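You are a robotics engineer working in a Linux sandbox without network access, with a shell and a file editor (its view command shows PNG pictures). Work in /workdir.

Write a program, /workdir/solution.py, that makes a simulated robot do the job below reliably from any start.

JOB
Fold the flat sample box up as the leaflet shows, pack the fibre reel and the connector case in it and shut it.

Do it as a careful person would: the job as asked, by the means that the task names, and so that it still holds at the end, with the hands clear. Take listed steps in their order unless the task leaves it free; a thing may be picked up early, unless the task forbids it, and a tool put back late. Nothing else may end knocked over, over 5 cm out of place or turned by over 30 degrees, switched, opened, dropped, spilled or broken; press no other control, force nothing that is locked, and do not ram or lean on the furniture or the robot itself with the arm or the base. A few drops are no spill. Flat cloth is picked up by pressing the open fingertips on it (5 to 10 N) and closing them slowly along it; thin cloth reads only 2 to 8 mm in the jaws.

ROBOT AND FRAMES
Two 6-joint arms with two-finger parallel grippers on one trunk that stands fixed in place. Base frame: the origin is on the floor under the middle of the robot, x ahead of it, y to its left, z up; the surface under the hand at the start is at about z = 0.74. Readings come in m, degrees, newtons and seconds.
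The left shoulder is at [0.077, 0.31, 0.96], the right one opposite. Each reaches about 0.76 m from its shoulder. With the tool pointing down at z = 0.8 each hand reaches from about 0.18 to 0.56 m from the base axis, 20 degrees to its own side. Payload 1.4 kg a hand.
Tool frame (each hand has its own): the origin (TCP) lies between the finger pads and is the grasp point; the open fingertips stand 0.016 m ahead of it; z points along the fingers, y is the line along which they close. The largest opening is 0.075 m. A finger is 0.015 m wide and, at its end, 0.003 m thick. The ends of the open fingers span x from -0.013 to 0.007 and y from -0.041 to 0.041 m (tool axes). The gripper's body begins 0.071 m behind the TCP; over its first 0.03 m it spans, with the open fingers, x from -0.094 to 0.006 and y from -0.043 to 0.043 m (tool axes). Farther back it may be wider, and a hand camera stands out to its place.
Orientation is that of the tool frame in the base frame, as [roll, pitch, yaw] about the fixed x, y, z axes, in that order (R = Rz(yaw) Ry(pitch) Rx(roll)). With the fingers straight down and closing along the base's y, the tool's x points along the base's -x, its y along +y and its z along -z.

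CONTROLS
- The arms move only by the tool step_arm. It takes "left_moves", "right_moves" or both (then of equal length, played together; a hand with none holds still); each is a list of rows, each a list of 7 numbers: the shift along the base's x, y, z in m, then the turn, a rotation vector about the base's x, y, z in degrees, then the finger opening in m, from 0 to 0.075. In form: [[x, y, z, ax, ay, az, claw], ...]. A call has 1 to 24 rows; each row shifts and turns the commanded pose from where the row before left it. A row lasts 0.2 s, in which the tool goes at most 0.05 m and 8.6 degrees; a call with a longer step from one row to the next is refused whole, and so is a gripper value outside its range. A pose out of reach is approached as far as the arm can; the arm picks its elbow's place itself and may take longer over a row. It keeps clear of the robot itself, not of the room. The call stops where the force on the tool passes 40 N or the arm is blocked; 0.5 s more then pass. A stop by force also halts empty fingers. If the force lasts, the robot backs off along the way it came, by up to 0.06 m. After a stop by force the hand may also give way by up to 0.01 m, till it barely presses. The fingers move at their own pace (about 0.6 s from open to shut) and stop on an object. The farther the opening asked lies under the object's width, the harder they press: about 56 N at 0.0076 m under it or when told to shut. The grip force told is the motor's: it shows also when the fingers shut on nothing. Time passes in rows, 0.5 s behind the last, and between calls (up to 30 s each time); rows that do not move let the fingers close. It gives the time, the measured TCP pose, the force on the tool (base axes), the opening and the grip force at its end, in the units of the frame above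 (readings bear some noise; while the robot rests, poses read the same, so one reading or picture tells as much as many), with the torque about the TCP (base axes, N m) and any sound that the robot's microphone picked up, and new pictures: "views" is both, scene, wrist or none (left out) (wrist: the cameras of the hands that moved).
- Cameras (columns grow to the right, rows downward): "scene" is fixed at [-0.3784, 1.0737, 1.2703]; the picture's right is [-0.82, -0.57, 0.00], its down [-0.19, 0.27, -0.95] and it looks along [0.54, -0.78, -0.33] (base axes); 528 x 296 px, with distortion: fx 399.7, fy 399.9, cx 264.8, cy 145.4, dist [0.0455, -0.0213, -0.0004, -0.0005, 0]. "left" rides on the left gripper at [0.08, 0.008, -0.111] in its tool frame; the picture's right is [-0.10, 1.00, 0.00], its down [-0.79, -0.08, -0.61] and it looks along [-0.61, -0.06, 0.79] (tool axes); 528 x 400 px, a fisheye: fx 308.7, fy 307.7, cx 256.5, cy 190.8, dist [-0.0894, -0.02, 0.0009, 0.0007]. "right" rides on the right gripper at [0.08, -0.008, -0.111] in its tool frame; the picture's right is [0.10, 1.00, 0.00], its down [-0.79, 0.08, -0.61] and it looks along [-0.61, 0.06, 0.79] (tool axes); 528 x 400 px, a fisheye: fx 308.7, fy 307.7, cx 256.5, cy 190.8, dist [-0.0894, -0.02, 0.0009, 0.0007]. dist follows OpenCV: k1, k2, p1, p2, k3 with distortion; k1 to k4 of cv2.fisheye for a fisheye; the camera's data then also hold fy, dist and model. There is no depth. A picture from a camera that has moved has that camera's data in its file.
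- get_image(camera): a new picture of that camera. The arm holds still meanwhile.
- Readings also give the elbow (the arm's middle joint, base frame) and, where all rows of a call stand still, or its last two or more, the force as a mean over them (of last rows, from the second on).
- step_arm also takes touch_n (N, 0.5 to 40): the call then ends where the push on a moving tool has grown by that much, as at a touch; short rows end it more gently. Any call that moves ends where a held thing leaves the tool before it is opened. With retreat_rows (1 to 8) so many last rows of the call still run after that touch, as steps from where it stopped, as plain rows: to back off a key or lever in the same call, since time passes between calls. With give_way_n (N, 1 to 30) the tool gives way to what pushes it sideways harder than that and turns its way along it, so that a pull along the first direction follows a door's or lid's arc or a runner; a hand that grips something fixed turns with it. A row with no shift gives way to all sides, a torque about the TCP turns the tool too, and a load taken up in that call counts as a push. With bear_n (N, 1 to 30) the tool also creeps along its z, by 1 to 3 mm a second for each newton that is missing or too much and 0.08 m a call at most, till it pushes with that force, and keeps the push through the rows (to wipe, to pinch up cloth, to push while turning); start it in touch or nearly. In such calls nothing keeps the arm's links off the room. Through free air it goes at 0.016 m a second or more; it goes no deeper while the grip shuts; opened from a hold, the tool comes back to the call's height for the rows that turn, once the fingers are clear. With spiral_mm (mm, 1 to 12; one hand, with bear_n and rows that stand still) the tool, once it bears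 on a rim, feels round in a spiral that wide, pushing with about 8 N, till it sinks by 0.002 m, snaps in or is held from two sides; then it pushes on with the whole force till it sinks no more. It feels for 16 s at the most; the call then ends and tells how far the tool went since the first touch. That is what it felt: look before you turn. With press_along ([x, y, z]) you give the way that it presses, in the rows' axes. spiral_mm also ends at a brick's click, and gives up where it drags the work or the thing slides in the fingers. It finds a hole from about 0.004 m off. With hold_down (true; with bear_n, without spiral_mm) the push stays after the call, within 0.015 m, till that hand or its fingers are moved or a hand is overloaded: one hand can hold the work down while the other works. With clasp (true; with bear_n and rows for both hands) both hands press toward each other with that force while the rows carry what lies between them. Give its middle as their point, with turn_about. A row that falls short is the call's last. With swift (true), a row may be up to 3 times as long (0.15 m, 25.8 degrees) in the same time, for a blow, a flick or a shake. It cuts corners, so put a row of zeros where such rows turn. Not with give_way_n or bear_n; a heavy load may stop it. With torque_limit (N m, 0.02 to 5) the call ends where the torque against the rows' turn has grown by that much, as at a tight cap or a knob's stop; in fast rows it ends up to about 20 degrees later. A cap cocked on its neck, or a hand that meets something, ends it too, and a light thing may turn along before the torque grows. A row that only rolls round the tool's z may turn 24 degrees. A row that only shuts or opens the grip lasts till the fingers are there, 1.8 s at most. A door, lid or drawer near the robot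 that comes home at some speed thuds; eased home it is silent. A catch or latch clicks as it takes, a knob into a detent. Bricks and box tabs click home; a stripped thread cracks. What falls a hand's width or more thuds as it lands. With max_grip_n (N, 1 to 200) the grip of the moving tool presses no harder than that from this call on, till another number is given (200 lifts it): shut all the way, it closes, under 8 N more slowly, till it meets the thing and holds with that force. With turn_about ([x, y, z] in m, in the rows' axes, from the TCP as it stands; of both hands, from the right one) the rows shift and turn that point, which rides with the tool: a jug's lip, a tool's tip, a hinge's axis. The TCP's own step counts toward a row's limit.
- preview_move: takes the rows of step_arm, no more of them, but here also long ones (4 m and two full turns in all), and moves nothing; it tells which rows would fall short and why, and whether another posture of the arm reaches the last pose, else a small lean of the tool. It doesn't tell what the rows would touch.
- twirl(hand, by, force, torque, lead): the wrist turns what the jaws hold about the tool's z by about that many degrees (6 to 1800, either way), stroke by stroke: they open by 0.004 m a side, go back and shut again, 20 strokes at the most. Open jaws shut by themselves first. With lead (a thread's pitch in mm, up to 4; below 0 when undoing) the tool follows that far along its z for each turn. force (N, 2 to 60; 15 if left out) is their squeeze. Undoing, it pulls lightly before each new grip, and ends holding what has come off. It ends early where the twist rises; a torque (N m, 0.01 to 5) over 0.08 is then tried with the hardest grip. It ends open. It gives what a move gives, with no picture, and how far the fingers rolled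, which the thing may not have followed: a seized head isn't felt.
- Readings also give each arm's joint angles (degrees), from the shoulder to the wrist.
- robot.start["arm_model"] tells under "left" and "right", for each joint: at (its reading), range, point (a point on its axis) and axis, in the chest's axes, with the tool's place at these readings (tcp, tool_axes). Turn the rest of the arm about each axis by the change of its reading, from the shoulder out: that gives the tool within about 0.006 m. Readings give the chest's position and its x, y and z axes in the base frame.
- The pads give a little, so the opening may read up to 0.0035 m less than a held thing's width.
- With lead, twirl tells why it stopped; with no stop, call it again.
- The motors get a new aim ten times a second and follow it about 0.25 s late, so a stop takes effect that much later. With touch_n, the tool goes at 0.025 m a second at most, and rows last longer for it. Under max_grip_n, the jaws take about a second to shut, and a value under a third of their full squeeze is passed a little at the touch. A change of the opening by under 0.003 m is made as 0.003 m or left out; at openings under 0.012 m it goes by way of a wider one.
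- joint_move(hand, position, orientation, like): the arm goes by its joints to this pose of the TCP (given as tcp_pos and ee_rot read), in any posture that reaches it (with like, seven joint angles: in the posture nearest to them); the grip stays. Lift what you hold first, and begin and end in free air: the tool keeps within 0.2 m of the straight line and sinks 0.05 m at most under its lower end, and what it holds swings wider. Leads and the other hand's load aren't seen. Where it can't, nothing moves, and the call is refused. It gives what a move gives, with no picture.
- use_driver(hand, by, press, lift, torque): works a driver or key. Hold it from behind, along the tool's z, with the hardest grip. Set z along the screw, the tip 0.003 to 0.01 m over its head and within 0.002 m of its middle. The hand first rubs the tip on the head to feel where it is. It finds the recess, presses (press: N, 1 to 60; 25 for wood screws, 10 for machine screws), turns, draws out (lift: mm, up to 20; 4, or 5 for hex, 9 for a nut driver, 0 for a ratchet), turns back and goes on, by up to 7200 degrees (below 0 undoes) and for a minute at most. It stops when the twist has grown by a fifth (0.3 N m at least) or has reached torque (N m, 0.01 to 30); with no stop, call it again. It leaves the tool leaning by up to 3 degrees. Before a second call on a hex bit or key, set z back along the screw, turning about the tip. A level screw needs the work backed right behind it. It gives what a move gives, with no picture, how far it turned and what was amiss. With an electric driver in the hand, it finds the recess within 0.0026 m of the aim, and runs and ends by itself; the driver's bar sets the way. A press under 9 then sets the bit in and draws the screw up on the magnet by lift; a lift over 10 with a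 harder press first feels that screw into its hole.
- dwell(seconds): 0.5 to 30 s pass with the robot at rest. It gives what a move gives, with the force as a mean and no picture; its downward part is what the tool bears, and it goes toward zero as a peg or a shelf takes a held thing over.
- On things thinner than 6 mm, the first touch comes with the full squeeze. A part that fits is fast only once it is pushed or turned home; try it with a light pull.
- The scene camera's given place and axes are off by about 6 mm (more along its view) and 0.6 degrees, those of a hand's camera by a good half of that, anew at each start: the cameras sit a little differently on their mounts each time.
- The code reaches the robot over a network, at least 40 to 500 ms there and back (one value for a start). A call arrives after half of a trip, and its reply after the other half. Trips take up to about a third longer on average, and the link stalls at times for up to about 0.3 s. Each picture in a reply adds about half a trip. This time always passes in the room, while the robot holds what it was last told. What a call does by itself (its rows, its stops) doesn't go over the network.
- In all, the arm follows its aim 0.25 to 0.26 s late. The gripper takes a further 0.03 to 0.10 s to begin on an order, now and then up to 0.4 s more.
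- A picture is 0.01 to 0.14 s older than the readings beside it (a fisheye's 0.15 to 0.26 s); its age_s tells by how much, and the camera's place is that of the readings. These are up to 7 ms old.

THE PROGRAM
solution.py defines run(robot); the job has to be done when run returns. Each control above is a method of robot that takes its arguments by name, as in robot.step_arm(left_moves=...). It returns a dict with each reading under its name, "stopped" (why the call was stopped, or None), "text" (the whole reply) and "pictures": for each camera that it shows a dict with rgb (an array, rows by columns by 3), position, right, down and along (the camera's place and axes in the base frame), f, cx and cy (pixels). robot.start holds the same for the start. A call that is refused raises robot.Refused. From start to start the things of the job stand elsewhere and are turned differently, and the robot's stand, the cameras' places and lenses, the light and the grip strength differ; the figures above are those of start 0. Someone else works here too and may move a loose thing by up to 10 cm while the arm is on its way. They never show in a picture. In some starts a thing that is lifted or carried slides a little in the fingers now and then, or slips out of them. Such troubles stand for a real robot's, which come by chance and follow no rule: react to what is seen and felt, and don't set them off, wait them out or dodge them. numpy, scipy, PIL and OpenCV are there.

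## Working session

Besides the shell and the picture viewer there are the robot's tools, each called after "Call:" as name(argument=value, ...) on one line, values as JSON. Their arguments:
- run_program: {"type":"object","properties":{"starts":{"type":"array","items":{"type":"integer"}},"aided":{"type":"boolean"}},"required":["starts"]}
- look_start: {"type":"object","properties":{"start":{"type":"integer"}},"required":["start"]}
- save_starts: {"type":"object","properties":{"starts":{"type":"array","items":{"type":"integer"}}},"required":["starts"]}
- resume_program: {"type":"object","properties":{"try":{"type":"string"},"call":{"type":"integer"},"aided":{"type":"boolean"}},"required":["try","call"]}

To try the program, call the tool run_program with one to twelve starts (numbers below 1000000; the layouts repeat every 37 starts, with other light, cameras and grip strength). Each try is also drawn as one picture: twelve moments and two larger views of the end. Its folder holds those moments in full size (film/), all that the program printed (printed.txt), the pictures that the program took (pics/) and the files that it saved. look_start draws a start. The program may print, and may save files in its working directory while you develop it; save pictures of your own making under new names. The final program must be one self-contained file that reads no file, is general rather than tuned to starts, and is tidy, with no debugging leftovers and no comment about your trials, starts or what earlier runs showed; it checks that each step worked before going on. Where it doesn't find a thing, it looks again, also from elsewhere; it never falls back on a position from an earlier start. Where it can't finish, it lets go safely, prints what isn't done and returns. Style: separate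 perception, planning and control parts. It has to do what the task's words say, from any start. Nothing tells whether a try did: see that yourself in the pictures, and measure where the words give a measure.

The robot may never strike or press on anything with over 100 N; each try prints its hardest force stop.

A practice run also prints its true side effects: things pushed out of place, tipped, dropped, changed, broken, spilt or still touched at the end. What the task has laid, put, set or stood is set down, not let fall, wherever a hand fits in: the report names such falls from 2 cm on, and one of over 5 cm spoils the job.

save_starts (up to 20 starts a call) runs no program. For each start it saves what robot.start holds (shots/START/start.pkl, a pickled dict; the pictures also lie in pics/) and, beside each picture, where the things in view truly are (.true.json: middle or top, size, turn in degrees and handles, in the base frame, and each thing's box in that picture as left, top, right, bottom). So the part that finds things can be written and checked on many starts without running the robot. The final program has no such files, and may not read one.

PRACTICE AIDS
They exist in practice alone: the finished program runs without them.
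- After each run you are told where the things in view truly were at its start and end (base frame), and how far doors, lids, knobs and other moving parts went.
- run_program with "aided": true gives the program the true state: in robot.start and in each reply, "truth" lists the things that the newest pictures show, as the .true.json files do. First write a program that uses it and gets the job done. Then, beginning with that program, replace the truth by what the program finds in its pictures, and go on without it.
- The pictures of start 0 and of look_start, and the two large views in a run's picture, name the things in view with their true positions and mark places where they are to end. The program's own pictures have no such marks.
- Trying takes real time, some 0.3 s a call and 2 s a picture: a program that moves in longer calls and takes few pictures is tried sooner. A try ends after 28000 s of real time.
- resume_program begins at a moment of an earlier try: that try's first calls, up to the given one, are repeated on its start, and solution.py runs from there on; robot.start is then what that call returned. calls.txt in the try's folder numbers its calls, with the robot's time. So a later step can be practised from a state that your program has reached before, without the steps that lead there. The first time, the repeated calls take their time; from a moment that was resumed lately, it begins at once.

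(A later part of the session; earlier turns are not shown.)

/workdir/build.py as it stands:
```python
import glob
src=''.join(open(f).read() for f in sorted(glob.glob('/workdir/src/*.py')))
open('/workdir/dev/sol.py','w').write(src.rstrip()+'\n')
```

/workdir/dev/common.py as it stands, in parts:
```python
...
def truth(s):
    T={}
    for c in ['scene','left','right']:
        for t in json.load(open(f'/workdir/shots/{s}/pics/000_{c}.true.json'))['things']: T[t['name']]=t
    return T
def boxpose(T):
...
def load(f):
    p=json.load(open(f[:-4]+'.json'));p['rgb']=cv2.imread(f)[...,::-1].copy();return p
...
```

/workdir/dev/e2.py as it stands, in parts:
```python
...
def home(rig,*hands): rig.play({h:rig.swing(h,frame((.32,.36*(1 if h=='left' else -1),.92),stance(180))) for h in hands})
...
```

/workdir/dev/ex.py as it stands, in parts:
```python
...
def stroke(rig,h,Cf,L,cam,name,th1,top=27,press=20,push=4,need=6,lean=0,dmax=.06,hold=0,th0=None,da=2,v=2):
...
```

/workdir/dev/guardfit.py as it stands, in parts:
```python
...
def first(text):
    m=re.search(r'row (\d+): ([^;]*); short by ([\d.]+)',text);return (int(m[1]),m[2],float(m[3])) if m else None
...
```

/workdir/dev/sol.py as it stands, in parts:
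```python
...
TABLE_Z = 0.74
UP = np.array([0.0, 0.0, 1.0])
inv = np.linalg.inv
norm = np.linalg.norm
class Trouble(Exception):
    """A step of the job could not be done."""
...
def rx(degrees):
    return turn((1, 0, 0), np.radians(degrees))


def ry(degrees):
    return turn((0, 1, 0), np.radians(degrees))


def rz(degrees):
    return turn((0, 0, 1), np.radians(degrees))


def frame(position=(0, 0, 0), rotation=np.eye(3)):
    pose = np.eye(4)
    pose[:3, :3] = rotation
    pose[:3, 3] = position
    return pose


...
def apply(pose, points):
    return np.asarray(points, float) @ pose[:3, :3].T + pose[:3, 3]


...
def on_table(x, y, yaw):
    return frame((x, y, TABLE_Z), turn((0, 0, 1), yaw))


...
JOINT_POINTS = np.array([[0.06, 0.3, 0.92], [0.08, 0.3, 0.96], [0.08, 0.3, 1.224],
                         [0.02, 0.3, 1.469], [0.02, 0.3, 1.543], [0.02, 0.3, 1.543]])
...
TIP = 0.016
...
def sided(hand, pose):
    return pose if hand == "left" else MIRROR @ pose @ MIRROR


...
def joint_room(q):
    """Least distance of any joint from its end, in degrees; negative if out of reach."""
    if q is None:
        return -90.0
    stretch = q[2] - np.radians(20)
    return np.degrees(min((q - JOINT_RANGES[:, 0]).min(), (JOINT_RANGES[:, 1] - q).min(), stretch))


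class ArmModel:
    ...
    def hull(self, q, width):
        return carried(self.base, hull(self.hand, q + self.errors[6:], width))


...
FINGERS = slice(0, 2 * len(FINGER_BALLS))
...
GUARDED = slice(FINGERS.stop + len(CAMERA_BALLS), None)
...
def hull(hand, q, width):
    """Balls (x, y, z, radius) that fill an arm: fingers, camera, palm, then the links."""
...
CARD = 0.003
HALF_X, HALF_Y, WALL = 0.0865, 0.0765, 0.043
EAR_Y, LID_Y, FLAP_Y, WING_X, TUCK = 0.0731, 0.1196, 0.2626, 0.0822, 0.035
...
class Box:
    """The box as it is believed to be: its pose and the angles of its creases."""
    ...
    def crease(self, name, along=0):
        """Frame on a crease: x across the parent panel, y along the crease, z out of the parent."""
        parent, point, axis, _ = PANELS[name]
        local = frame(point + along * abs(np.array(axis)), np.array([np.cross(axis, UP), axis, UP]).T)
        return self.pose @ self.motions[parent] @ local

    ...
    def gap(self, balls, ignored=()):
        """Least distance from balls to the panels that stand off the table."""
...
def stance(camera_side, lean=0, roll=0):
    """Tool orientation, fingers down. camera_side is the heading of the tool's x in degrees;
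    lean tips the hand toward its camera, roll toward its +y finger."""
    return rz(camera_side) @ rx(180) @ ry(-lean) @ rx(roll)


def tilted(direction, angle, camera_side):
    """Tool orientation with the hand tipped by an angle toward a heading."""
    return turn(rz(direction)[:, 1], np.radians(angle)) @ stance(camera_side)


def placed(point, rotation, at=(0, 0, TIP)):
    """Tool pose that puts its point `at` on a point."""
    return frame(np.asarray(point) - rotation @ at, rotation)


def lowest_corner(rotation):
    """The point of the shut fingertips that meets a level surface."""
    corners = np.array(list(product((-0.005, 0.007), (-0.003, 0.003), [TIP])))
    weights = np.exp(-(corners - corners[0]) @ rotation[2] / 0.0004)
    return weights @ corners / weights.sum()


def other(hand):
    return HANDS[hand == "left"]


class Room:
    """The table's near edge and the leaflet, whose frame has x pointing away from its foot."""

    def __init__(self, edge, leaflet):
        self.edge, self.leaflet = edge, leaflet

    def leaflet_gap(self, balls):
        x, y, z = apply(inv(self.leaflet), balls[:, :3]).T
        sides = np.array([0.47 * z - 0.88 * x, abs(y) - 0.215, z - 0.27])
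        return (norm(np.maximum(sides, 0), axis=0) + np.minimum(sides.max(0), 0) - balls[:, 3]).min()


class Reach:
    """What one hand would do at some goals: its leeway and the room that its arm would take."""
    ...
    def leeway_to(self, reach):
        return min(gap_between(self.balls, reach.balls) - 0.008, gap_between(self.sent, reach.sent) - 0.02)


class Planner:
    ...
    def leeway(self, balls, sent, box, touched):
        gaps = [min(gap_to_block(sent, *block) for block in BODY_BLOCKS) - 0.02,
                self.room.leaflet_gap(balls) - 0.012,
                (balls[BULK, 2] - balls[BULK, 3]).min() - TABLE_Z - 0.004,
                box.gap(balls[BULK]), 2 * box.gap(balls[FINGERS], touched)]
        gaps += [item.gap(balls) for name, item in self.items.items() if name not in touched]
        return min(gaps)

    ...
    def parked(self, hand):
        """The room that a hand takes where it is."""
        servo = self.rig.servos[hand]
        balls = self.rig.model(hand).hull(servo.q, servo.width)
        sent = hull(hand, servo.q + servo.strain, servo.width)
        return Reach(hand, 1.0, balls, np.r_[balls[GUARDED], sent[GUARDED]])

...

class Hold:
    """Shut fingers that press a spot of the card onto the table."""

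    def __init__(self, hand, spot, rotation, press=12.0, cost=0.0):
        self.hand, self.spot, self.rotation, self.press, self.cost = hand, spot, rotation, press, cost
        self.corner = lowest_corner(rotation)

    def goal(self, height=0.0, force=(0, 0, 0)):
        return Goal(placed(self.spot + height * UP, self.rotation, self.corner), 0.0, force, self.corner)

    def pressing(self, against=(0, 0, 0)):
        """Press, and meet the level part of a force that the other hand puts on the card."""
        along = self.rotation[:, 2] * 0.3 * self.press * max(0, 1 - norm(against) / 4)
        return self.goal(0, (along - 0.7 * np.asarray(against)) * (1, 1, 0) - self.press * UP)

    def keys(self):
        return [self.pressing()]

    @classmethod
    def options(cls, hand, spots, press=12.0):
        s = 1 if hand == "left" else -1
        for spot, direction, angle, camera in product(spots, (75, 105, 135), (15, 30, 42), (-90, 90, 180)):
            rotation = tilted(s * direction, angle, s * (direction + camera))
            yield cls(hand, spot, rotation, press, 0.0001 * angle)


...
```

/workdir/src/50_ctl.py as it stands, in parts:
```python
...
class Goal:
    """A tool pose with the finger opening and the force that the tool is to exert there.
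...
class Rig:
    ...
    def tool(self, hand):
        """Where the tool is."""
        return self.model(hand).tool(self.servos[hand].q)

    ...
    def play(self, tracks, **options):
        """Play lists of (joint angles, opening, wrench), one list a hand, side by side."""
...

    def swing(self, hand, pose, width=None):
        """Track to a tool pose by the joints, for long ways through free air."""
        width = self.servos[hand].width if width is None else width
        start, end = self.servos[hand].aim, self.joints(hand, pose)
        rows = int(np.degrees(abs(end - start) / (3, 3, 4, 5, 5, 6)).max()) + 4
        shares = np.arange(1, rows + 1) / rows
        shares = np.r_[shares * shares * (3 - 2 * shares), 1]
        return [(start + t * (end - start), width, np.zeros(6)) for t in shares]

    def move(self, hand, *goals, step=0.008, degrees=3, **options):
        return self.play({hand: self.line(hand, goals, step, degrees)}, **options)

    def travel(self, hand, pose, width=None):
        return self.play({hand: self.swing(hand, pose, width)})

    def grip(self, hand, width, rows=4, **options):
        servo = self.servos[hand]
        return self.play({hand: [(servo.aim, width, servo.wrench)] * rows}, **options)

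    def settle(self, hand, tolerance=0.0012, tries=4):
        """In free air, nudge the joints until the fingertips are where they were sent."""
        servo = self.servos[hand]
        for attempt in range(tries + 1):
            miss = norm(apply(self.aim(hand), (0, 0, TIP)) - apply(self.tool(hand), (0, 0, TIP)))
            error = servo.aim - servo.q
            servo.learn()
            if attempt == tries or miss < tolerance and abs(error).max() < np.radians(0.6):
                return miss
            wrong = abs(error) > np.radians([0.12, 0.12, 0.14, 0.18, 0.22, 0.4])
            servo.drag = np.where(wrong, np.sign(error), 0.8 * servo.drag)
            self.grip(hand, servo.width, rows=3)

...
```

```bash
cd /workdir && cat dev/geo.py; python3 -c "
import json
t=json.load(open('shots/0/pics/000_scene.true.json')) if __import__('os').path.exists('shots/0/pics/000_scene.true.json') else None
print(t)" | cut -c1-3000; ls shots/0 shots/0/pics pics
```

```text
"""Offline geometry: hand/arm point clouds, distances and a simple renderer."""
import numpy as np,cv2
from scipy.spatial import ConvexHull,cKDTree
from sol import *
def cyl(a,b,r,n=10):
    a,b=np.array(a,float),np.array(b,float);d=(b-a)/norm(b-a);u=np.cross(d,[.3,.5,.81]);u/=norm(u);v=np.cross(d,u)
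    t=np.linspace(0,2*np.pi,n,endpoint=False);c=r*(np.outer(np.cos(t),u)+np.outer(np.sin(t),v));return np.r_[a+c,b+c]
def boxpts(x,y,z): return np.array([(a,b,c) for a in x for b in y for c in z],float)
F1=np.array([(.007,0,.016),(.007,.003,.016),(-.004,0,.016),(-.004,.003,.016),(.007,0,-.012),(.007,.0075,-.012),(-.027,0,-.012),(-.027,.004,-.012)])
F2=np.array([(.007,0,-.012),(.007,.0075,-.012),(-.027,0,-.012),(-.027,.004,-.012),(.007,.004,-.052),(.007,.024,-.052),(-.06,.004,-.048),(-.06,.024,-.052),(.007,.024,-.062),(-.06,.024,-.062)])
def hand_parts(w):
    P={}
    for s in(1,-1):
        P['tip',s]=(F1+(0,w/2,0))*(1,s,1);P['root',s]=(F2+(0,w/2,0))*(1,s,1)
    P['plate']=boxpts((-.094,.006),(-.045,.045),(-.058,-.095))
    P['barrel']=cyl((-.044,0,-.09),(-.044,0,-.20),.032)
    P['stalk']=cyl((-.02,0,-.125),(.08,0,-.125),.006,5);P['cam']=boxpts((.075,.112),(-.025,.025),(-.106,-.146))
    return P
def arm_parts(hand,T,w):
    P={k:apply(T,v) for k,v in hand_parts(w).items()};q=inverse(hand,T)
    if q is None: return P
    M=link_motions(q);m=np.array([1,1 if hand=='left' else -1,1]);J=JOINT_POINTS
    P['j5']=apply(M[3],cyl(J[4]+(.035,0,0),J[4]+(-.075,0,0),.032))*m
    P['j4']=apply(M[2],cyl(J[3]+(0,.04,0),J[3]-(0,.04,0),.034))*m
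    P['l4']=apply(M[3],cyl(J[3],J[4]+(-.045,0,0),.03))*m
    P['fore']=apply(M[2],cyl(J[2]+(-.05,0,.02),J[3],.036))*m
    P['upper']=apply(M[1],cyl(J[1],J[2],.042))*m
    return P
_c={}
def weights(key,pts,step):
    if key not in _c:
        H=ConvexHull(pts);W=[]
        for tri in H.simplices:
            n=int(max(norm(pts[tri[i]]-pts[tri[i-1]]) for i in range(3))/step)+1
            for i in range(n+1):
                for j in range(n+1-i):
                    w=np.zeros(len(pts));w[tri]=(i/n,j/n,1-(i+j)/n);W.append(w)
        W=np.array(W);_,ix=np.unique((W@pts/step*1.3).round(),axis=0,return_index=True);_c[key]=np.r_[np.eye(len(pts)),W[ix]]
    return _c[key]
def cloud(P):
    C=[weights(k,v,.004 if k[0] in('tip','root') else .012)@v for k,v in P.items()]
    return np.concatenate(C),sum([[k]*len(c) for k,c in zip(P,C)],[])
def gap(PA,PB):
    (a,na),(b,nb)=cloud(PA),cloud(PB);d,i=cKDTree(a).query(b);j=d.argmin();return d[j],na[i[j]],nb[j]
def box_parts(B,folds):
    M=panel_poses(folds);return {k:apply(B@M[k],np.array([(*p,z) for p in v[3] for z in(0,CARD)])) for k,v in PANELS.items()}
def panel_gaps(P,B,folds):
    """signed distance of the hand cloud to each panel (convex approx.)"""
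    c,n=cloud(P);out={}
    for k,v in box_parts(B,folds).items():
        E=ConvexHull(v).equations;d=(c@E[:,:3].T+E[:,3]).max(1);j=d.argmin();out[k]=(d[j],n[j])
    j=c[:,2].argmin();out['table']=(c[j,2]-TABLE_Z,n[j]);return out
def near(P,B,folds,lim=.004): return {k:(round(d*1000,1),n) for k,(d,n) in panel_gaps(P,B,folds).items() if d<lim}
def render(groups,az,el,centre,scale=1300,size=(420,420),text=''):
    """groups: list of (parts,colour); az: direction from which we look"""
    v=rz(az)@ry(-el)@np.array([1.,0,0]);r=rz(az)@np.array([0,1.,0]);u=np.cross(v,r);W,Hh=size
    im=np.full((Hh,W,3),235,np.uint8);Z=np.full((Hh,W),-1e9);yy,xx=np.mgrid[:Hh,:W]
    for P,col in groups:
        for k,pts in P.items():
            H=ConvexHull(pts);S=np.c_[(pts-centre)@r*scale+W/2,-(pts-centre)@u*scale+Hh/2,(pts-centre)@v]
            for tri,e in zip(H.simplices,H.equations):
                f=e[:3]@v
                if f<.01: continue
                s=S[tri];x0,y0=np.maximum(s[:,:2].min(0).astype(int),0);x1,y1=np.minimum(s[:,:2].max(0).astype(int)+2,(W,Hh))
                if x1<=x0 or y1<=y0: continue
                m=np.zeros((y1-y0,x1-x0),np.uint8);cv2.fillConvexPoly(m,((s[:,:2]-(x0,y0))*16).astype(np.int32),1,8,4)
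                z=np.clip(s[0,2]-((xx[y0:y1,x0:x1]-s[0,0])*(e[:3]@r)-(yy[y0:y1,x0:x1]-s[0,1])*(e[:3]@u))/scale/f,s[:,2].min(),s[:,2].max())
                ok=(m>0)&(z>Z[y0:y1,x0:x1]);Z[y0:y1,x0:x1][ok]=z[ok];im[y0:y1,x0:x1][ok]=np.array(col)*(.65+.35*(e[:3]@(.3,.5,.81)))
    im[cv2.Laplacian(np.maximum(Z,-1),cv2.CV_64F)>.006]=30
    cv2.putText(im,text,(3,14),0,.5,(0,0,200),1);return im
def scene(B,folds,hands,views=((180,30),(90,5),(180,89)),centre=None,text='',**kw):
    G=[(box_parts(B,folds),(110,170,215))]+[(arm_parts(h,T,w),(200,130,110) if h=='left' else (120,190,120)) for h,(T,w) in hands.items()]
    c=apply(B,(0,0,.07)) if centre is None else centre
    return np.hstack([render(G,a,e,c,text=text,**kw) for a,e in views])
{'time_s': 0.0, 'things': [{'name': 'flat sample box', 'centre': [0.424, 0.156, 0.741], 'size': [0.173, 0.153, 0.003], 'yaw': 4.0, 'tilt': 0, 'foot_top_z': [0.74, 0.743], 'box': [186, 162, 256, 189]}, {'name': 'fibre reel', 'centre': [0.319, -0.264, 0.753], 'size': [0.054, 0.054, 0.026], 'yaw': 81.0, 'tilt': 0, 'foot_top_z': [0.74, 0.766], 'box': [305, 138, 319, 148]}, {'name': 'flat sample box inside', 'top': [0.424, 0.157, 0.743], 'size': [0.146, 0.116], 'yaw': 4.0}, {'name': 'connector case', 'centre': [0.451, -0.255, 0.752], 'size': [0.081, 0.047, 0.024], 'yaw': -10.0, 'tilt': 0, 'foot_top_z': [0.74, 0.764]}, {'name': 'flat sample box lid flap', 'centre': [0.403, 0.435, 0.741], 'handles': [[0.402, 0.444, 0.741]], 'moves': 'turns', 'axis': [1.0, 0.07, 0.0], 'pivot': [0.404, 0.417, 0.741], 'now': 0.0, 'shut_open': [90.0, 0.0], 'box': [138, 201, 186, 220]}, {'name': 'flat sample box left lid wing', 'centre': [0.312, 0.342, 0.741], 'handles': [[0.3, 0.351, 0.741]], 'moves': 'turns', 'axis': [-0.07, 1.0, 0.0], 'pivot': [0.328, 0.34, 0.741], 'now':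 0.0, 'shut_open': [90.0, 0.0], 'box': [191, 195, 223, 216]}, {'name': 'flat sample box lid', 'centre': [0.41, 0.346, 0.741], 'moves': 'turns', 'axis': [1.0, 0.07, 0.0], 'pivot': [0.415, 0.275, 0.741], 'now': 0.0, 'shut_open': [90.0, 0.0], 'box': [143, 182, 221, 216]}, {'name': 'flat sample box right lid wing', 'centre': [0.508, 0.356, 0.741], 'handles': [[0.518, 0.367, 0.741]], 'moves': 'turns', 'axis': [0.07, -1.0, 0.0], 'pivot': [0.492, 0.353, 0.741], 'now': 0.0, 'shut_open': [90.0, 0.0], 'box': [140, 183, 177, 200]}, {'name': 'flat sample box inner wall', 'centre': [0.435, 0.008, 0.741], 'handles': [[0.436, -0.005, 0.741]], 'moves': 'turns', 'axis': [-1.0, -0.07, 0.0], 'pivot': [0.433, 0.03, 0.741], 'now': 0.0, 'shut_open': [90.0, 0.0], 'box': [224, 154, 269, 167]}, {'name': 'flat sample box left front ear', 'centre': [0.324, 0.048, 0.741], 'handles': [[0.334, 0.027, 0.741]], 'moves': 'turns', 'axis': [-1.0, -0.07, 0.0], 'pivot': [0.321, 0.075, 0.741], 'now': -0.0, 'shut_open': [90.0, 0.0], 'box': [257, 167, 272, 173]}, {'name': 'flat sample box wall top', 'centre': [0.433, 0.033, 0.741], 'moves': 'turns', 'axis': [-1.0, -0.07, 0.0], 'pivot': [0.433, 0.036, 0.741], 'now': -0.0, 'shut_open': [90.0, 0.0], 'box': [223, 158, 264, 168]}, {'name': 'flat sample box back wall', 'centre': [0.417, 0.254, 0.741], 'moves': 'turns', 'axis': [1.0, 0.07, 0.0], 'pivot': [0.418, 0.232, 0.741], 'now': -0.0, 'shut_open': [90.0, 0.0], 'box': [177, 177, 230, 195]}, {'name': 'flat sample box left back ear', 'centre': [0.309, 0.245, 0.741], 'handles': [[0.317, 0.264, 0.741]], 'moves': 'turns', 'axis': [1.0, 0.07, 0.0], 'pivot': [0.31, 0.221, 0.741], 'now': 0.0, 'shut_open': [90.0, 0.0], 'box': [222, 189, 235, 198]}, {'name': 'flat sample box front wall', 'centre': [0.431, 0.058, 0.741], 'moves':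 'turns', 'axis': [-1.0, -0.07, 0.0], 'pivot': [0.43, 0.079, 0.741], 'now': -0.0, 'shut_open': [90.0, 0.0], 'box': [215, 158, 263, 
pics:

shots/0:
pics
start.pkl

shots/0/pics:
000_left.json
000_left.png
000_left.true.json
000_right.json
000_right.png
000_right.true.json
000_scene.json
000_scene.png
000_scene.true.json
```

```bash
cd /workdir
python3 - <<'E'
import sys;sys.path.insert(0,'dev')
from common import *
for s in range(37):
    T=truth(s);B=boxpose(T);f=lambda n:(np.round(T[n]['centre'][:2],2).tolist() if n in T else None)
    print(s,B[:2,3].round(2),round(np.degrees(np.arctan2(B[1,0],B[0,0]))),f('fibre reel'),f('connector case'),[n for n in T if not n.startswith(('flat','fibre','conn'))],end=' | ' if s%2==0 else '\n')
E
cat runs/035_start1/printed.txt | tail -20 | cut -c1-300
```

```text
0 [0.42 0.16] 4 [0.32, -0.26] [0.45, -0.26] ['leaflet'] | 1 [0.43 0.07] -3 [0.48, -0.14] [0.46, -0.25] []
2 [0.38 0.11] -11 [0.32, -0.18] [0.57, -0.26] [] | 3 [0.35 0.07] 168 [0.34, -0.32] [0.42, -0.29] []
4 [0.47 0.18] -160 [0.54, -0.36] [0.54, -0.17] [] | 5 [0.51 0.14] 16 [0.38, -0.12] [0.48, -0.22] []
6 [0.42 0.29] -171 [0.38, -0.27] [0.35, -0.13] [] | 7 [0.38 0.24] 13 [0.39, -0.21] [0.42, -0.04] []
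8 [0.47 0.07] 24 [0.59, -0.23] [0.38, -0.29] [] | 9 [0.51 0.18] 168 [0.6, -0.16] [0.4, -0.23] []
10 [0.51 0.27] 142 [0.47, -0.06] [0.49, -0.18] [] | 11 [0.42 0.16] 161 [0.4, -0.22] [0.55, -0.15] []
12 [0.42 0.02] 152 [0.49, -0.4] [0.5, -0.3] [] | 13 [0.39 0.14] -164 [0.43, -0.35] [0.43, -0.24] []
14 [0.5  0.24] -156 [0.53, -0.12] [0.71, -0.16] [] | 15 [0.37 0.23] -32 [0.24, -0.31] [0.5, -0.28] []
16 [0.41 0.13] 31 [0.39, -0.1] [0.34, -0.22] [] | 17 [0.47 0.13] -21 [0.36, -0.12] [0.49, -0.22] []
18 [0.4  0.05] 11 [0.58, -0.19] [0.4, -0.18] [] | 19 [0.48 0.02] -39 [0.38, -0.16] [0.48, -0.21] []
20 [0.45 0.18] 132 [0.46, -0.15] [0.57, -0.25] [] | 21 [0.51 0.23] 23 [0.62, 0.01] [0.52, -0.22] []
22 [0.48 0.09] 3 [0.49, -0.15] [0.42, -0.37] [] | 23 [0.43 0.2 ] 8 [0.35, -0.16] [0.52, -0.16] []
24 [0.34 0.26] 170 [0.24, -0.12] [0.46, -0.14] [] | 25 [0.41 0.15] -173 [0.46, -0.24] [0.7, -0.12] []
26 [0.43 0.16] -18 [0.51, -0.08] [0.36, -0.26] [] | 27 [0.49 0.12] 164 [0.54, -0.22] [0.45, -0.26] []
28 [0.36 0.31] -162 [0.37, -0.07] [0.49, -0.21] [] | 29 [0.49 0.23] -167 [0.62, -0.11] [0.4, -0.23] []
30 [0.42 0.35] -178 [0.36, -0.07] [0.35, -0.15] [] | 31 [0.42 0.21] 139 [0.42, -0.1] [0.54, -0.19] []
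32 [0.5 0.1] -15 [0.4, -0.16] [0.53, -0.12] [] | 33 [0.49 0.22] 166 [0.29, -0.11] [0.38, -0.11] []
34 [0.41 0.32] -163 [0.37, -0.03] [0.53, -0.05] [] | 35 [0.5 0.1] 39 [0.42, -0.28] [0.5, -0.16] []
36 [0.47 0.29] -22 [0.54, 0.03] [0.46, -0.09] [] |  lag [array([-2.,  6., -1.]), array([13.,  9.,  1.])] slip [array([18.,  8.]), array([-15., -10.])]
 lag [array([-5.,  4., -1.]), array([11.,  6.,  1.])] slip [array([47., 17.]), array([-30., -19.])]
 lag [array([-10.,   1.,  -1.]), array([12.,  3.,  0.])] slip [array([73., 25.]), array([-46., -24.])]
 lag [array([-12.,   4.,  -0.]), array([13., -0.,  1.])] slip [array([84., 26.]), array([-56., -26.])]
(array([336. ,  16. , -60.3]), 0)
CK turned call 285
hold right (115, 25, 0, 70)
sweep left side -90 46
pin land [-48.8   0.9] pre [-43.6   1.5] :0(-0,44) h-1 10:8(10,43) h-1 22:13(15,42) h-1 35:18(20,42) h-1 40:18(20,42) h-1 rest:4(9,58) h1
pin land [-45.7   0.8] pre [-43.9   1.6] :0(0,44) h-0 10:9(10,43) h-0 22:15(16,43) h-1 35:20(21,43) h-0 40:21(22,43) h0 rest:6(8,59) h1
  !! 321 stopped in row 1 (left hand): the arm was blocked (hand on something outside); the commanded pose is now the measured one []
pin land [-45.5   1. ] pre [-44.    1.3] :0(-0,44) h0 10:7(8,43) h0 22:12(14,43) h0 35:17(18,43) h0 40:7(17,44) h2 rest:7(17,57) h1
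sweep left side -90 19
  !! 324 None ["left row 9 (row 9: the arm would meet the robot's body; short by 0.004 m and 0.0 degrees)"]
  !! 325 None ["left row 4 (row 4: the arm would meet the robot's body; short by 0.004 m and 0.0 degrees)"]
  !! 326 None ["left row 1 (row 1: the arm would meet the robot's body; short by 0.028 m and 5.0 degrees)"]
  !! 328 None ['left row 2 (row 2: the arm would meet the other arm; short by 0.003 m and 0.0 degrees)']
  !! 329 None ['left row 1 (row 1: the arm would meet the other arm; short by 0.015 m and 4.0 degrees)', 'right row 1 (row 1: the arm would meet the other arm; short by 0.043 m and 8.0 degrees)']
  !! 330 None ['left row 1 (row 1: the arm would meet the other arm; short by 0.032 m and 6.0 degrees)', 'right row 1 (row 1: the arm would meet the other arm; short by 0.018 m and 3.0 degrees)']
too many
```

```bash
cd /workdir && python3 - <<'E'
src=open('src/60_plan.py').read()
head=src[:src.index('class Hold:')]
head=head.replace('''class Room:''','''def rest_pose(hand):
    return frame((0.31, 0.38 if hand == "left" else -0.38, 0.93), stance(180))


class Room:''')
head=head.rstrip()+'''

    def route(self, hand, end, width):
        """Joint angles by way of which a hand gets to the angles `end`, and the leeway that they lack."""
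        model, start = self.rig.model(hand), self.rig.servos[hand].aim
        beside = self.parked(other(hand))

        def raised(q, height):
            pose = model.tool(q)
            inward = np.r_[sided(hand, frame(JOINT_POINTS[0]))[:2, 3] - pose[:2, 3], 0]
            higher = [model.joints(frame(height * UP + share * inward) @ pose) for share in (0, 0.07, 0.15)]
            return next((angles for angles in higher if joint_room(angles) > 1), q)

        def free(q):
            balls = model.hull(q, width)
            here = Reach(hand, 1.0, balls, balls[GUARDED])
            return min(self.leeway(balls, balls, self.box, ()), self.box.gap(balls), here.leeway_to(beside),
                       (balls[FINGERS, 2] - balls[FINGERS, 3]).min() - TABLE_Z)

        def lack(way):
            joints = spread_out([start, *way, end], np.radians(4))
            tips = np.array([model.tool(q)[:3, 3] for q in joints])
            wanted = np.minimum(ends + 0.25 * cdist(tips, tips[[0, -1]]) - 0.003, 0.02).min(1)
            return max(need - free(q) for need, q in zip(wanted, joints))

        ends = np.array([free(start), free(end)])
        rest = model.joints(rest_pose(hand))
        ways = [[]] + [[raised(start, height), raised(end, height)] for height in (0.05, 0.11, 0.17)]
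        for height in (0.04, 0.12):
            first, last = raised(start, height), raised(end, height)
            ways += [[first, np.r_[first[:5], last[5]], last], [first, np.r_[last[:5], first[5]], last],
                     [first, np.r_[rest[:5], first[5]], np.r_[rest[:5], last[5]], last]]
        best = ([], np.inf)
        for way in ways:
            best = min(best, (way + [end], lack(way)), key=lambda entry: entry[1])
            if best[1] <= 0:
                break
        return best[0], max(best[1], -ends[1])


def spread_out(points, step):
    """Points along a polyline, at most a step apart in every coordinate."""
    legs = [np.linspace(a, b, int(abs(b - a).max() / step) + 2)[1:] for a, b in zip(points, points[1:])]
    return np.concatenate([points[:1], *legs])


'''
open('src/60_plan.py','w').write(head)
E
cat > src/62_ways.py <<'E'
class Hold:
    """Shut fingers that press a spot of the card onto the table."""

    def __init__(self, hand, spot, rotation, press, cost=0.0):
        self.hand, self.spot, self.rotation, self.press, self.cost = hand, spot, rotation, press, cost
        self.corner = lowest_corner(rotation)

    def goal(self, height=0.0, force=(0, 0, 0)):
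        return Goal(placed(self.spot + height * UP, self.rotation, self.corner), 0.0, force, self.corner)

    def pressing(self, against=(0, 0, 0)):
        """Press, and meet the level part of a force that the other hand puts on the card."""
        along = self.rotation[:, 2] * 0.3 * self.press * max(0, 1 - norm(against) / 4)
        return self.goal(0, (along - 0.7 * np.asarray(against)) * (1, 1, 0) - self.press * UP)

    def keys(self):
        return [self.pressing()]

    @classmethod
    def options(cls, hand, spots, press):
        s = 1 if hand == "left" else -1
        for spot, direction, angle, camera in product(spots, (75, 105, 135), (12, 27, 40), (-90, 90, 180)):
            yield cls(hand, spot, tilted(s * direction, angle, s * (direction + camera)), press, 0.0001 * angle)


class Drag(Hold):
    """Fingers that press on the card and slide it over the table."""

    def __init__(self, hand, spot, rotation, shift, cost=0.0):
        super().__init__(hand, spot, rotation, 8.0, cost)
        self.shift = shift

    def sliding(self, share):
        force = self.press * (0.55 * self.shift / norm(self.shift) - UP)
        pose = placed(self.spot + share * self.shift, self.rotation, self.corner)
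        return Goal(pose, 0.0, force, self.corner)

    def keys(self):
        return [self.sliding(0), self.sliding(1)]

    @classmethod
    def options(cls, hand, spots, shift):
        s = 1 if hand == "left" else -1
        for spot, angle, camera in product(spots, (3, 15), (90, 135, 180, 225)):
            rotation = tilted(np.degrees(np.arctan2(0.3 * s - spot[1], 0.06 - spot[0])), angle, s * camera)
            yield cls(hand, spot, rotation, shift, 0.0002 * angle)


class Carry:
    """Fingers that take a standing wall by its faces and lead the box to another pose."""

    def __init__(self, hand, grasp, poses, cost=0.0):
        self.hand, self.grasp, self.poses, self.cost = hand, grasp, poses, cost

    def goal(self, pose, height=0.0, width=0.0):
        return Goal(frame(height * UP) @ pose @ self.grasp, width)

    def keys(self):
        return [self.goal(pose, 0, 0.03) for pose in self.poses[::max(1, len(self.poses) // 3)] + self.poses[-1:]]

    @classmethod
    def options(cls, hand, box, wall, poses):
        level = box.at(np.eye(4))
        for along, camera, lean in product((0, -0.045, 0.045), (90, -90), (0, -18, 18)):
            middle = apply(ry_frame(box.angle(wall) - 90), (0.003 * (wall == "front"), 0, 0.024))
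            grasp = level.crease(wall, along) @ placed(middle, stance(camera, lean))
            yield cls(hand, grasp, poses, 0.0002 * abs(lean) + 0.02 * abs(along))


def ry_frame(degrees):
    return frame(rotation=ry(degrees))


class Stroke:
    """The way of the fingertips round a crease, in the crease's frame; angles are the panel's."""

    MIDDLE = np.array([0.001, 0, TIP])

    def __init__(self, hand, crease, length, moment, camera, tilt, lean, cost=0.0):
        self.hand, self.crease, self.length, self.moment, self.cost = hand, crease, length, moment, cost
        self.camera, self.tilt, self.lean = camera, tilt, lean

    def rotation(self, angle):
        return ry(-self.tilt) @ stance(self.camera, self.lean)

    def ahead(self, direction, angle=0):
        """How far the shut fingertips reach from their middle in a direction."""
        along = self.rotation(angle)[::2].T @ direction
        return abs(along[:2]) @ (0.006, 0.003)

    def goal(self, tip, force=(0, 0), angle=0):
        pose = self.crease @ placed((tip[0], 0, tip[1]), self.rotation(angle), self.MIDDLE)
        return Goal(pose, 0.0, self.crease[:3, :3] @ (force[0], 0, force[1]))

    def tip_of(self, tool):
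        return apply(inv(self.crease) @ tool, self.MIDDLE)[::2]

    @staticmethod
    def axes(angle):
        """Directions out along the panel and round the crease."""
        cosine, sine = np.cos(np.radians(angle)), np.sin(np.radians(angle))
        return np.array([-cosine, sine]), np.array([sine, cosine])

    def behind(self, angle, radius):
        """Where the fingertips are when they push on the panel's outer face."""
        out, onward = self.axes(angle)
        return radius * out - (CARD / 2 + self.ahead(onward, angle)) * onward

    def angle_of(self, tip, near):
        """The panel's angle, near a guess, when the fingertips push on its outer face."""
        out, onward = self.axes(near)
        return near + np.degrees(np.arctan2(tip @ onward + CARD / 2 + self.ahead(onward, near), tip @ out))

    def force(self, angle, inward, share=1.0):
        out, onward = self.axes(angle)
        return share * self.moment / self.length * onward - inward * out


class Prise(Stroke):
    """Upright fingertips bear on the cut edge of a flat panel and lift it by friction."""

    def rotation(self, angle):
        return ry(-self.tilt) @ rz(-8 * np.sign(self.camera * self.lean)) @ stance(self.camera, self.lean)

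    def top(self):
        return 42 if self.length < 0.1 else 30

    def grip(self):
        return 2.5 + 1.6 * self.moment / self.length

    def offset(self):
        return np.array([-self.ahead((1, 0)), self.ahead((0, -1))])

    def tip(self, angle):
        out, onward = self.axes(angle)
        return self.length * out - CARD / 2 * onward + self.offset()

    def keys(self):
        return [self.goal(self.tip(angle), self.force(angle, self.grip())) for angle in (0, self.top())]

    @classmethod
    def options(cls, hand, crease, length, moment):
        for camera, lean in product((90, -90), (5, -5, 18, -18)):
            yield cls(hand, crease, length, moment, camera, -1, lean, 0.0002 * abs(lean))


class Sweep(Stroke):
    """The fingers reach under a lifted panel and lay it over, flat onto its parent."""

    DEPTH = 0.009

    def tip(self, angle, depth=DEPTH):
        flush = 99 - self.tilt
        if angle >= flush:
            return self.behind(angle, self.length - depth)
        out, onward = self.axes(angle)
        up, forward = self.axes(flush)
        return self.length * out - CARD / 2 * onward - depth * up - self.ahead(forward) * forward

    def pushing(self, angle, depth=DEPTH, share=1.0):
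        inward = np.interp(angle + self.tilt, (30, 80), (3, 1))
        return self.goal(self.tip(angle, depth), share * self.force(angle, inward))

    def keys(self):
        return [self.pushing(angle) for angle in (22, 100, 170)]

    @classmethod
    def options(cls, hand, crease, length, moment):
        for camera, tilt, lean in product((90, -90), (35, 22, 12), (0, 20, -20)):
            yield cls(hand, crease, length, moment, camera, tilt, lean, 0.0001 * (35 - tilt + abs(lean)))


class Tuck(Stroke):
    """The fingertips lead an ear round its upright crease. They push it low, to spare the side."""

    def rotation(self, angle):
        down = -np.sign(self.crease[2, 1])
        upright = np.array([[1, 0, 0], [0, 0, down], [0, -down, 0]])
        tilt = np.interp(angle, (30, 140), (13, -6))
        return rx(-down * tilt) @ rz(down * self.lean) @ ry(self.camera) @ upright

    def pushing(self, angle, share=1.0):
        return self.goal(self.behind(angle, self.length), self.force(angle, 0, share), angle)

    def keys(self):
        return [self.pushing(angle) for angle in (-12, 90, 165)]

    @classmethod
    def options(cls, hand, crease, length, moment):
        for camera, lean in product((0, -25, 25), (0, -12, 12, -25)):
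            yield cls(hand, crease, length, moment, camera, 0, lean, 0.0001 * (abs(camera) + abs(lean)))


class Roll(Stroke):
    """The inner finger of the open hand raises the front wall and rolls the inner wall over,
    while the outer finger backs the front wall. The angle is that of the inner wall."""

    RIM, RADIUS, DEPTH = 0.0068, 0.029, 0.012

    def rotation(self, angle):
        return ry(-np.interp(angle, (200, 255), (self.tilt, 0))) @ stance(self.camera, self.lean)

    def pushing(self, angle, share=1.0):
        wall = min(angle, 90)
        out, onward = self.axes(angle)
        rim = WALL * self.axes(wall)[0] + self.RIM * self.axes((wall + angle) / 2)[0]
        rotation = self.rotation(angle)
        across, up = ry(-np.interp(angle, (200, 255), (self.tilt, 0)))[::2, ::2].T
        if angle < 99 - self.tilt:
            tip = rim + (self.RADIUS + self.DEPTH) * out - self.DEPTH * self.axes(99 - self.tilt)[0]
        else:
            tip = rim + self.RADIUS * out
        pad = tip - CARD / 2 * onward - 0.003 * across * (across @ onward > 0)
        width = 0.038 if angle < 185 else max((pad - (-0.002, WALL)) @ across, 0.0095)
        middle = pad - across * width / 2
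        lever = np.interp(angle, (80, 110), (self.length, self.RADIUS + self.RIM))
        push = self.moment / lever * onward - np.interp(angle, (30, 70, 120), (3, 1.5, 0)) * out
        if angle > 150:
            push = np.array([max(push[0], 0) + 1, push[1]])
        pose = self.crease @ placed((middle[0], 0, middle[1]), rotation, self.MIDDLE)
        return Goal(pose, width, share * self.crease[:3, :3] @ (push[0], 0, push[1]))

    def keys(self):
        return [self.pushing(angle) for angle in (20, 90, 170, 270)]

    @classmethod
    def options(cls, hand, crease, length, moment):
        for camera, lean in product((90, -90), (0, 15, -15)):
            yield cls(hand, crease, length, moment, camera, 14, lean, 0.0002 * abs(lean))


class Close(Stroke):
    """The fingertips raise the back wall by the lid and lay the lid over. The angle is the lid's."""

    LID = FLAP_Y - LID_Y

    def rotation(self, angle):
        return ry(-np.interp(angle, (100, 175), (self.tilt, 5))) @ stance(self.camera, self.lean)

    def pushing(self, angle, share=1.0, wall=None):
        wall = min(0.85 * angle, 90) if wall is None else wall
        out, onward = self.axes(angle)
        root, flush = WALL * self.axes(wall)[0], 99 - self.tilt
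        depth = np.interp(angle, (20, 60, 120), (0.014, 0.018, 0.03))
        if angle >= flush:
            tip = root + self.behind(angle, self.LID - depth)
        else:
            up, forward = self.axes(flush)
            tip = root + self.LID * out - depth * up - (self.ahead(forward) + CARD / 2) * forward
        return self.goal(tip, share * self.force(angle, np.interp(angle, (30, 70), (1.5, 0.4))), angle)

    def keys(self):
        return [self.pushing(angle) for angle in np.linspace(*self.span, 4)]

    @classmethod
    def options(cls, hand, crease, length, moment, span):
        for camera, tilt, lean in product((90, -90), (25, 12), (0, 18, -18)):
            option = cls(hand, crease, length, moment, camera, tilt, lean, 0.0001 * (25 - tilt + abs(lean)))
            option.span = span
            yield option


E
cat > src/70_act.py <<'E'
# ---------------------------------------------------------------------------
# Control: the moves of the job
# ---------------------------------------------------------------------------

class Worker:
    """Carries out what the planner has chosen."""

    def __init__(self, rig, planner):
        self.rig, self.planner = rig, planner
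        self.hold = None

    def go(self, hand, goal):
        """Through free air to a goal; the other hand makes way if it has to."""
        rig = self.rig
        end = rig.joints(hand, goal.pose)
        width = rig.servos[hand].width if goal.width is None else goal.width
        way, lack = self.planner.route(hand, end, width)
        if lack > 0.006 and self.hold is None and not self.rests(other(hand)):
            self.retire(other(hand))
            way, lack = self.planner.route(hand, end, width)
        if lack > 0.025:
            raise Trouble(f"the {hand} hand has no free way")
        rig.play({hand: rig.swing(hand, way, width)})

    def rests(self, hand):
        return norm(self.rig.aim(hand)[:3, 3] - rest_pose(hand)[:3, 3]) < 0.02

    def retire(self, hand):
        if self.hold and self.hold.hand == hand:
            self.let_go()
        if not self.rests(hand):
            way, _ = self.planner.route(hand, self.rig.joints(hand, rest_pose(hand)), self.rig.servos[hand].width)
            self.rig.play({hand: self.rig.swing(hand, way, self.rig.servos[hand].width)})

    def make_way(self, option):
        """Send the other hand off if it stands where an option is to be carried out."""
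        reach = self.planner.reach(option.hand, option.keys())
        if reach.balls is not None and reach.leeway_to(self.planner.parked(other(option.hand))) < 0.012:
            self.retire(other(option.hand))

    def press(self, hold):
        if hold is self.hold:
            return
        self.let_go()
        self.make_way(hold)
        self.go(hold.hand, hold.goal(0.06))
        self.rig.move(hold.hand, hold.goal(0.008), hold.goal(), hold.pressing())
        hold.spot = np.r_[apply(self.rig.tool(hold.hand), hold.corner)[:2], hold.spot[2]]
        self.hold = hold

    def let_go(self):
        if self.hold:
            hold, self.hold = self.hold, None
            hold.spot = np.r_[apply(self.rig.tool(hold.hand), hold.corner)[:2], hold.spot[2]]
            self.rig.move(hold.hand, hold.goal(), hold.goal(0.065), step=0.012)

    def follow(self, hand, goals, **options):
        """One goal a row, while the holding hand meets the force."""
        tracks = {hand: goals}
        if self.hold:
            tracks[self.hold.hand] = [self.hold.pressing(goal.wrench[:3]) for goal in goals]
        return self.rig.play({name: [(self.rig.joints(name, goal.pose), goal.width, goal.wrench) for goal in track]
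                              for name, track in tracks.items()}, **options)

    def rise(self, hand, height=0.06):
        self.rig.move(hand, Goal(frame(height * UP) @ self.rig.aim(hand)), step=0.012)

    def above(self, goal, height):
        return Goal(frame(height * UP) @ goal.pose, goal.width)

    def drag(self, drag):
        self.press(drag)
        self.hold = None
        rows = int(norm(drag.shift) / 0.006) + 2
        self.follow(drag.hand, [drag.sliding(share) for share in np.r_[np.linspace(0, 1, rows), 1, 1]])
        self.hold = drag
        self.let_go()

    def carry(self, carry):
        rig, hand, first, last = self.rig, carry.hand, carry.poses[0], carry.poses[-1]
        self.let_go()
        self.make_way(carry)
        self.go(hand, carry.goal(first, 0.05, 0.03))
        rig.move(hand, carry.goal(first, 0, 0.03))
        rig.settle(hand, 0.002, 2)
        thickness = rig.grasp(hand, 20)
        if thickness > 0.001:
            rig.move(hand, *[carry.goal(pose, 0.003) for pose in carry.poses], carry.goal(last), degrees=2.5)
            rig.settle(hand, 0.002, 1)
        rig.grip(hand, 0.03)
        self.rise(hand, 0.055)

    def prise(self, stroke):
        """Lift a flat panel far enough for it to stay ajar. Returns the angle that it reached."""
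        rig, hand, grip = self.rig, stroke.hand, stroke.grip()
        edge, down = stroke.tip(0), -0.7 * grip
        self.go(hand, stroke.goal(edge + (-0.01, 0.05)))
        rig.move(hand, stroke.goal(edge + (-0.005, 0.008)))
        rig.settle(hand, 0.0015, 3)
        rig.move(hand, stroke.goal(edge - (0.0045, 0)), stroke.goal(edge - (0.0045, 0.001), (0, down)), step=0.003)
        edge[1] = stroke.tip_of(rig.tool(hand))[1]
        self.follow(hand, [stroke.goal(edge - (0.004 * (1 - share), 0.001), (share * grip, down))
                           for share in (0.25, 0.5, 0.75, 1, 1, 1)] + [stroke.goal(edge, (grip, down / 2))] * 2)
        edge[0] = stroke.tip_of(rig.tool(hand))[0]
        shift = edge - stroke.tip(0)
        aim = reached = best = 0
        for _ in range(14 if abs(shift[0]) < 0.012 else 0):
            aims = np.minimum(aim + np.array([1, 2, 3]) * min(2.2, 0.16 / stroke.length), reached + 16)
            aim = aims[-1]
            self.follow(hand, [stroke.goal(shift + stroke.tip(angle),
                                           stroke.force(reached + 3, grip, min(1, 0.4 + angle / 16)))
                               for angle in aims])
            x, z = stroke.tip_of(rig.tool(hand)) - shift - stroke.offset()
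            reached = np.degrees(np.arctan2(z, -x) + CARD / 2 / stroke.length)
            self.note("prise", aim, reached, 1000 * (np.hypot(x, z) - stroke.length))
            if np.hypot(x, z) < 0.85 * stroke.length:
                break
            best = max(best, reached)
            if reached > stroke.top() - 2:
                break
        self.follow(hand, [stroke.goal(shift + stroke.tip(best), stroke.force(best, grip / 2, 0.7)),
                           stroke.goal(shift + stroke.tip(0.8 * best) + (0, 0.002)),
                           stroke.goal(stroke.tip(0.6 * best) + (-0.006, 0.005)),
                           stroke.goal(stroke.tip(0.6 * best) + (-0.012, 0.012))])
        self.rise(hand, 0.045)
        return best

    def note(self, *what):
        pass

    def sweep(self, stroke, start, end):
        """Lay a panel that stands ajar over to the angle `end`, and let it spring back."""
        rig, hand = self.rig, stroke.hand
        low = -CARD / 2 + stroke.ahead((0, -1)) + 0.001
        depth = next((d for d in (0.009, 0.0075, 0.006) if stroke.tip(start, d)[1] > low), 0.005)
        under = stroke.tip(start - 3, depth)
        under[1] = max(under[1], low)
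        self.go(hand, stroke.goal((under[0] - 0.016, stroke.length + 0.025)))
        rig.move(hand, stroke.goal(under - (0.013, 0)))
        rig.settle(hand, 0.0015, 2)
        rig.move(hand, stroke.goal(under), step=0.004)
        angles = np.r_[np.arange(start, end - 12, 5.5), end - np.array([9, 6, 3.5, 1.5, 0, 0])]
        self.follow(hand, [stroke.pushing(angle, depth, min(1, (angle - start + 3) / 15)) for angle in angles])
        aim = end
        for _ in range(3):
            reached = stroke.angle_of(stroke.tip_of(rig.tool(hand)), end)
            self.note("sweep", aim, reached, 1000 * (norm(stroke.tip_of(rig.tool(hand))) - stroke.length))
            if reached > end - 1.2:
                break
            aim += min(0.8 * (end - reached), 8)
            self.follow(hand, [stroke.pushing(aim, depth)] * 2)
        angles = np.linspace(aim, 70, 11)[1:]
        self.follow(hand, [stroke.pushing(angle, depth, max(0, (angle - 100) / 90)) for angle in angles])
        self.rise(hand, 0.045)
        return reached

    def tuck(self, stroke, start, end):
        """Lead an ear from its angle round to the angle `end`, and let it spring back."""
        rig, hand = self.rig, stroke.hand
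        ready = stroke.pushing(start - 16, 0)
        self.go(hand, self.above(ready, 0.055))
        rig.move(hand, ready)
        rig.settle(hand, 0.002, 2)
        angles = np.r_[np.arange(start - 10, end - 12, 6), end - np.array([9, 6, 3.5, 1.5, 0, 0])]
        self.follow(hand, [stroke.pushing(angle, np.clip((angle - start) / 15, 0, 1)) for angle in angles])
        aim = end
        for _ in range(3):
            reached = stroke.angle_of(stroke.tip_of(rig.tool(hand)), end)
            self.note("tuck", aim, reached, 1000 * (norm(stroke.tip_of(rig.tool(hand))) - stroke.length))
            if reached > end - 1.5:
                break
            aim += min(0.8 * (end - reached), 8)
            self.follow(hand, [stroke.pushing(aim)] * 2)
        self.follow(hand, [stroke.pushing(angle, 0) for angle in np.linspace(aim, 62, 12)[1:]])
        self.rise(hand, 0.055)
        return reached

    def roll(self, stroke, start):
        """Raise the front wall, roll the inner wall over the ears and squeeze it home."""
        rig, hand = self.rig, stroke.hand
        ready = stroke.pushing(start, 0)
        ready.pose = frame(-0.014 * stroke.crease[:3, 0]) @ ready.pose
        self.go(hand, self.above(ready, 0.05))
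        rig.move(hand, ready)
        rig.settle(hand, 0.002, 2)
        rig.move(hand, stroke.pushing(start, 0), step=0.005)
        for angles in (np.arange(start, 90, 3.5), np.arange(90, 180, 6), np.arange(180, 271, 5)):
            self.follow(hand, [stroke.pushing(angle, min(1, (angle - start + 2) / 10)) for angle in angles],
                        max_grip_n=20)
            self.note("roll", angles[-1], 1000 * rig.width(hand))
        thickness = rig.grasp(hand, 25)
        self.note("roll", 1000 * thickness)
        rig.grip(hand, 0.022)
        self.rise(hand, 0.055)

    def close(self, stroke, wall):
        """Push the lid, which leans back on the back wall, through the stroke's span of angles."""
        rig, hand = self.rig, stroke.hand
        start, end = stroke.span
        ready = stroke.pushing(start, 0, wall)
        ready.pose = frame(-0.016 * stroke.crease[:3, 0]) @ ready.pose
        self.go(hand, self.above(ready, 0.045))
        rig.move(hand, ready)
        rig.settle(hand, 0.002, 2)
        rig.move(hand, stroke.pushing(start, 0, wall), step=0.005)
        angles = np.r_[np.arange(start, end, 2.5), end]
        for first in range(0, len(angles), 12):
            self.follow(hand, [stroke.pushing(angle, min(1, (angle - start + 2) / 12),
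                                              min(wall + 0.85 * (angle - start), 90))
                               for angle in angles[first:first + 12]])
            self.note("close", angles[first:first + 12][-1])


E
python3 - <<'E'
s=open('/workdir/src/50_ctl.py').read()
a=s.index('    def swing(');b=s.index('    def move(')
s=s[:a]+'''    def swing(self, hand, way, width):
        """Track through joint angles, for long ways through free air."""
        way = np.array([self.servos[hand].aim, *way])
        marks = np.cumsum([0, *(np.degrees(abs(np.diff(way, axis=0)) / (3, 3, 4, 5, 5, 6)).max(1) + 0.01)])
        shares = np.linspace(0, 1, int(marks[-1]) + 5)[1:]
        at = marks[-1] * np.r_[shares * shares * (3 - 2 * shares), 1]
        joints = np.array([np.interp(at, marks, angles) for angles in way.T]).T
        return [(q, width, np.zeros(6)) for q in joints]

'''+s[b:]
a=s.index('    def travel(');b=s.index('    def grip(')
s=s[:a]+s[b:]
s=s.replace('''    def settle(''','''    def grasp(self, hand, force):
        """Shut the fingers with a force; returns the opening at which they stop."""
        self.grip(hand, 0.0, rows=7, max_grip_n=force)
        return self.width(hand)

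    def settle(''')
open('/workdir/src/50_ctl.py','w').write(s)
E
python3 build.py && cd dev && python3 -c "
from sol import *
np.set_printoptions(suppress=True,precision=3)
b=Box(on_table(.4,0,0),{('side',1):90,('side',-1):90})
for n in [('front ear',1),('front ear',-1),('back ear',1),('back ear',-1)]:
    C=b.crease(n,-.012*n[1]);print(n,C[:3].T.tolist())
    for cam,lean in((0,0),(25,0),(0,12)):
        t=Tuck('left',C,.04,.028,cam,0,lean);g=t.pushing(0);print('   x',g.pose[:3,0],'z',g.pose[:3,2],np.linalg.det(g.pose[:3,:3]).round(2),apply(g.pose,(0,0,TIP)))
" | cut -c1-250
```

```text
('front ear', 1) [[0.0, 1.0, 0.0], [-1.1102230246251565e-16, 0.0, -1.0], [-1.0, 0.0, 1.1102230246251565e-16], [0.4865, -0.0731, 0.751]]
   x [0. 1. 0.] z [ 0.225  0.    -0.974] 1.0 [ 0.491 -0.114  0.751]
   x [0.412 0.906 0.095] z [ 0.225  0.    -0.974] 1.0 [ 0.493 -0.114  0.751]
   x [ 0.047  0.978 -0.203] z [ 0.22  -0.208 -0.953] 1.0 [ 0.491 -0.114  0.751]
('front ear', -1) [[0.0, 1.0, 0.0], [-1.1102230246251565e-16, 0.0, 1.0], [1.0, 0.0, 1.1102230246251565e-16], [0.31350000000000006, -0.0731, 0.751]]
   x [0. 1. 0.] z [-0.225  0.    -0.974] 1.0 [ 0.309 -0.114  0.751]
   x [-0.412  0.906  0.095] z [-0.225  0.    -0.974] 1.0 [ 0.307 -0.114  0.751]
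   x [-0.047  0.978 -0.203] z [-0.22  -0.208 -0.953] 1.0 [ 0.309 -0.114  0.751]
('back ear', 1) [[0.0, -1.0, 0.0], [1.1102230246251565e-16, 0.0, 1.0], [-1.0, 0.0, 1.1102230246251565e-16], [0.4865, 0.0731, 0.751]]
   x [ 0. -1.  0.] z [ 0.225  0.    -0.974] 1.0 [0.491 0.114 0.751]
   x [ 0.412 -0.906  0.095] z [ 0.225  0.    -0.974] 1.0 [0.493 0.114 0.751]
   x [ 0.047 -0.978 -0.203] z [ 0.22   0.208 -0.953] 1.0 [0.491 0.114 0.751]
('back ear', -1) [[0.0, -1.0, 0.0], [1.1102230246251565e-16, 0.0, -1.0], [1.0, 0.0, 1.1102230246251565e-16], [0.31350000000000006, 0.0731, 0.751]]
   x [ 0. -1.  0.] z [-0.225  0.    -0.974] 1.0 [0.309 0.114 0.751]
   x [-0.412 -0.906  0.095] z [-0.225  0.    -0.974] 1.0 [0.307 0.114 0.751]
   x [-0.047 -0.978 -0.203] z [-0.22   0.208 -0.953] 1.0 [0.309 0.114 0.751]
```

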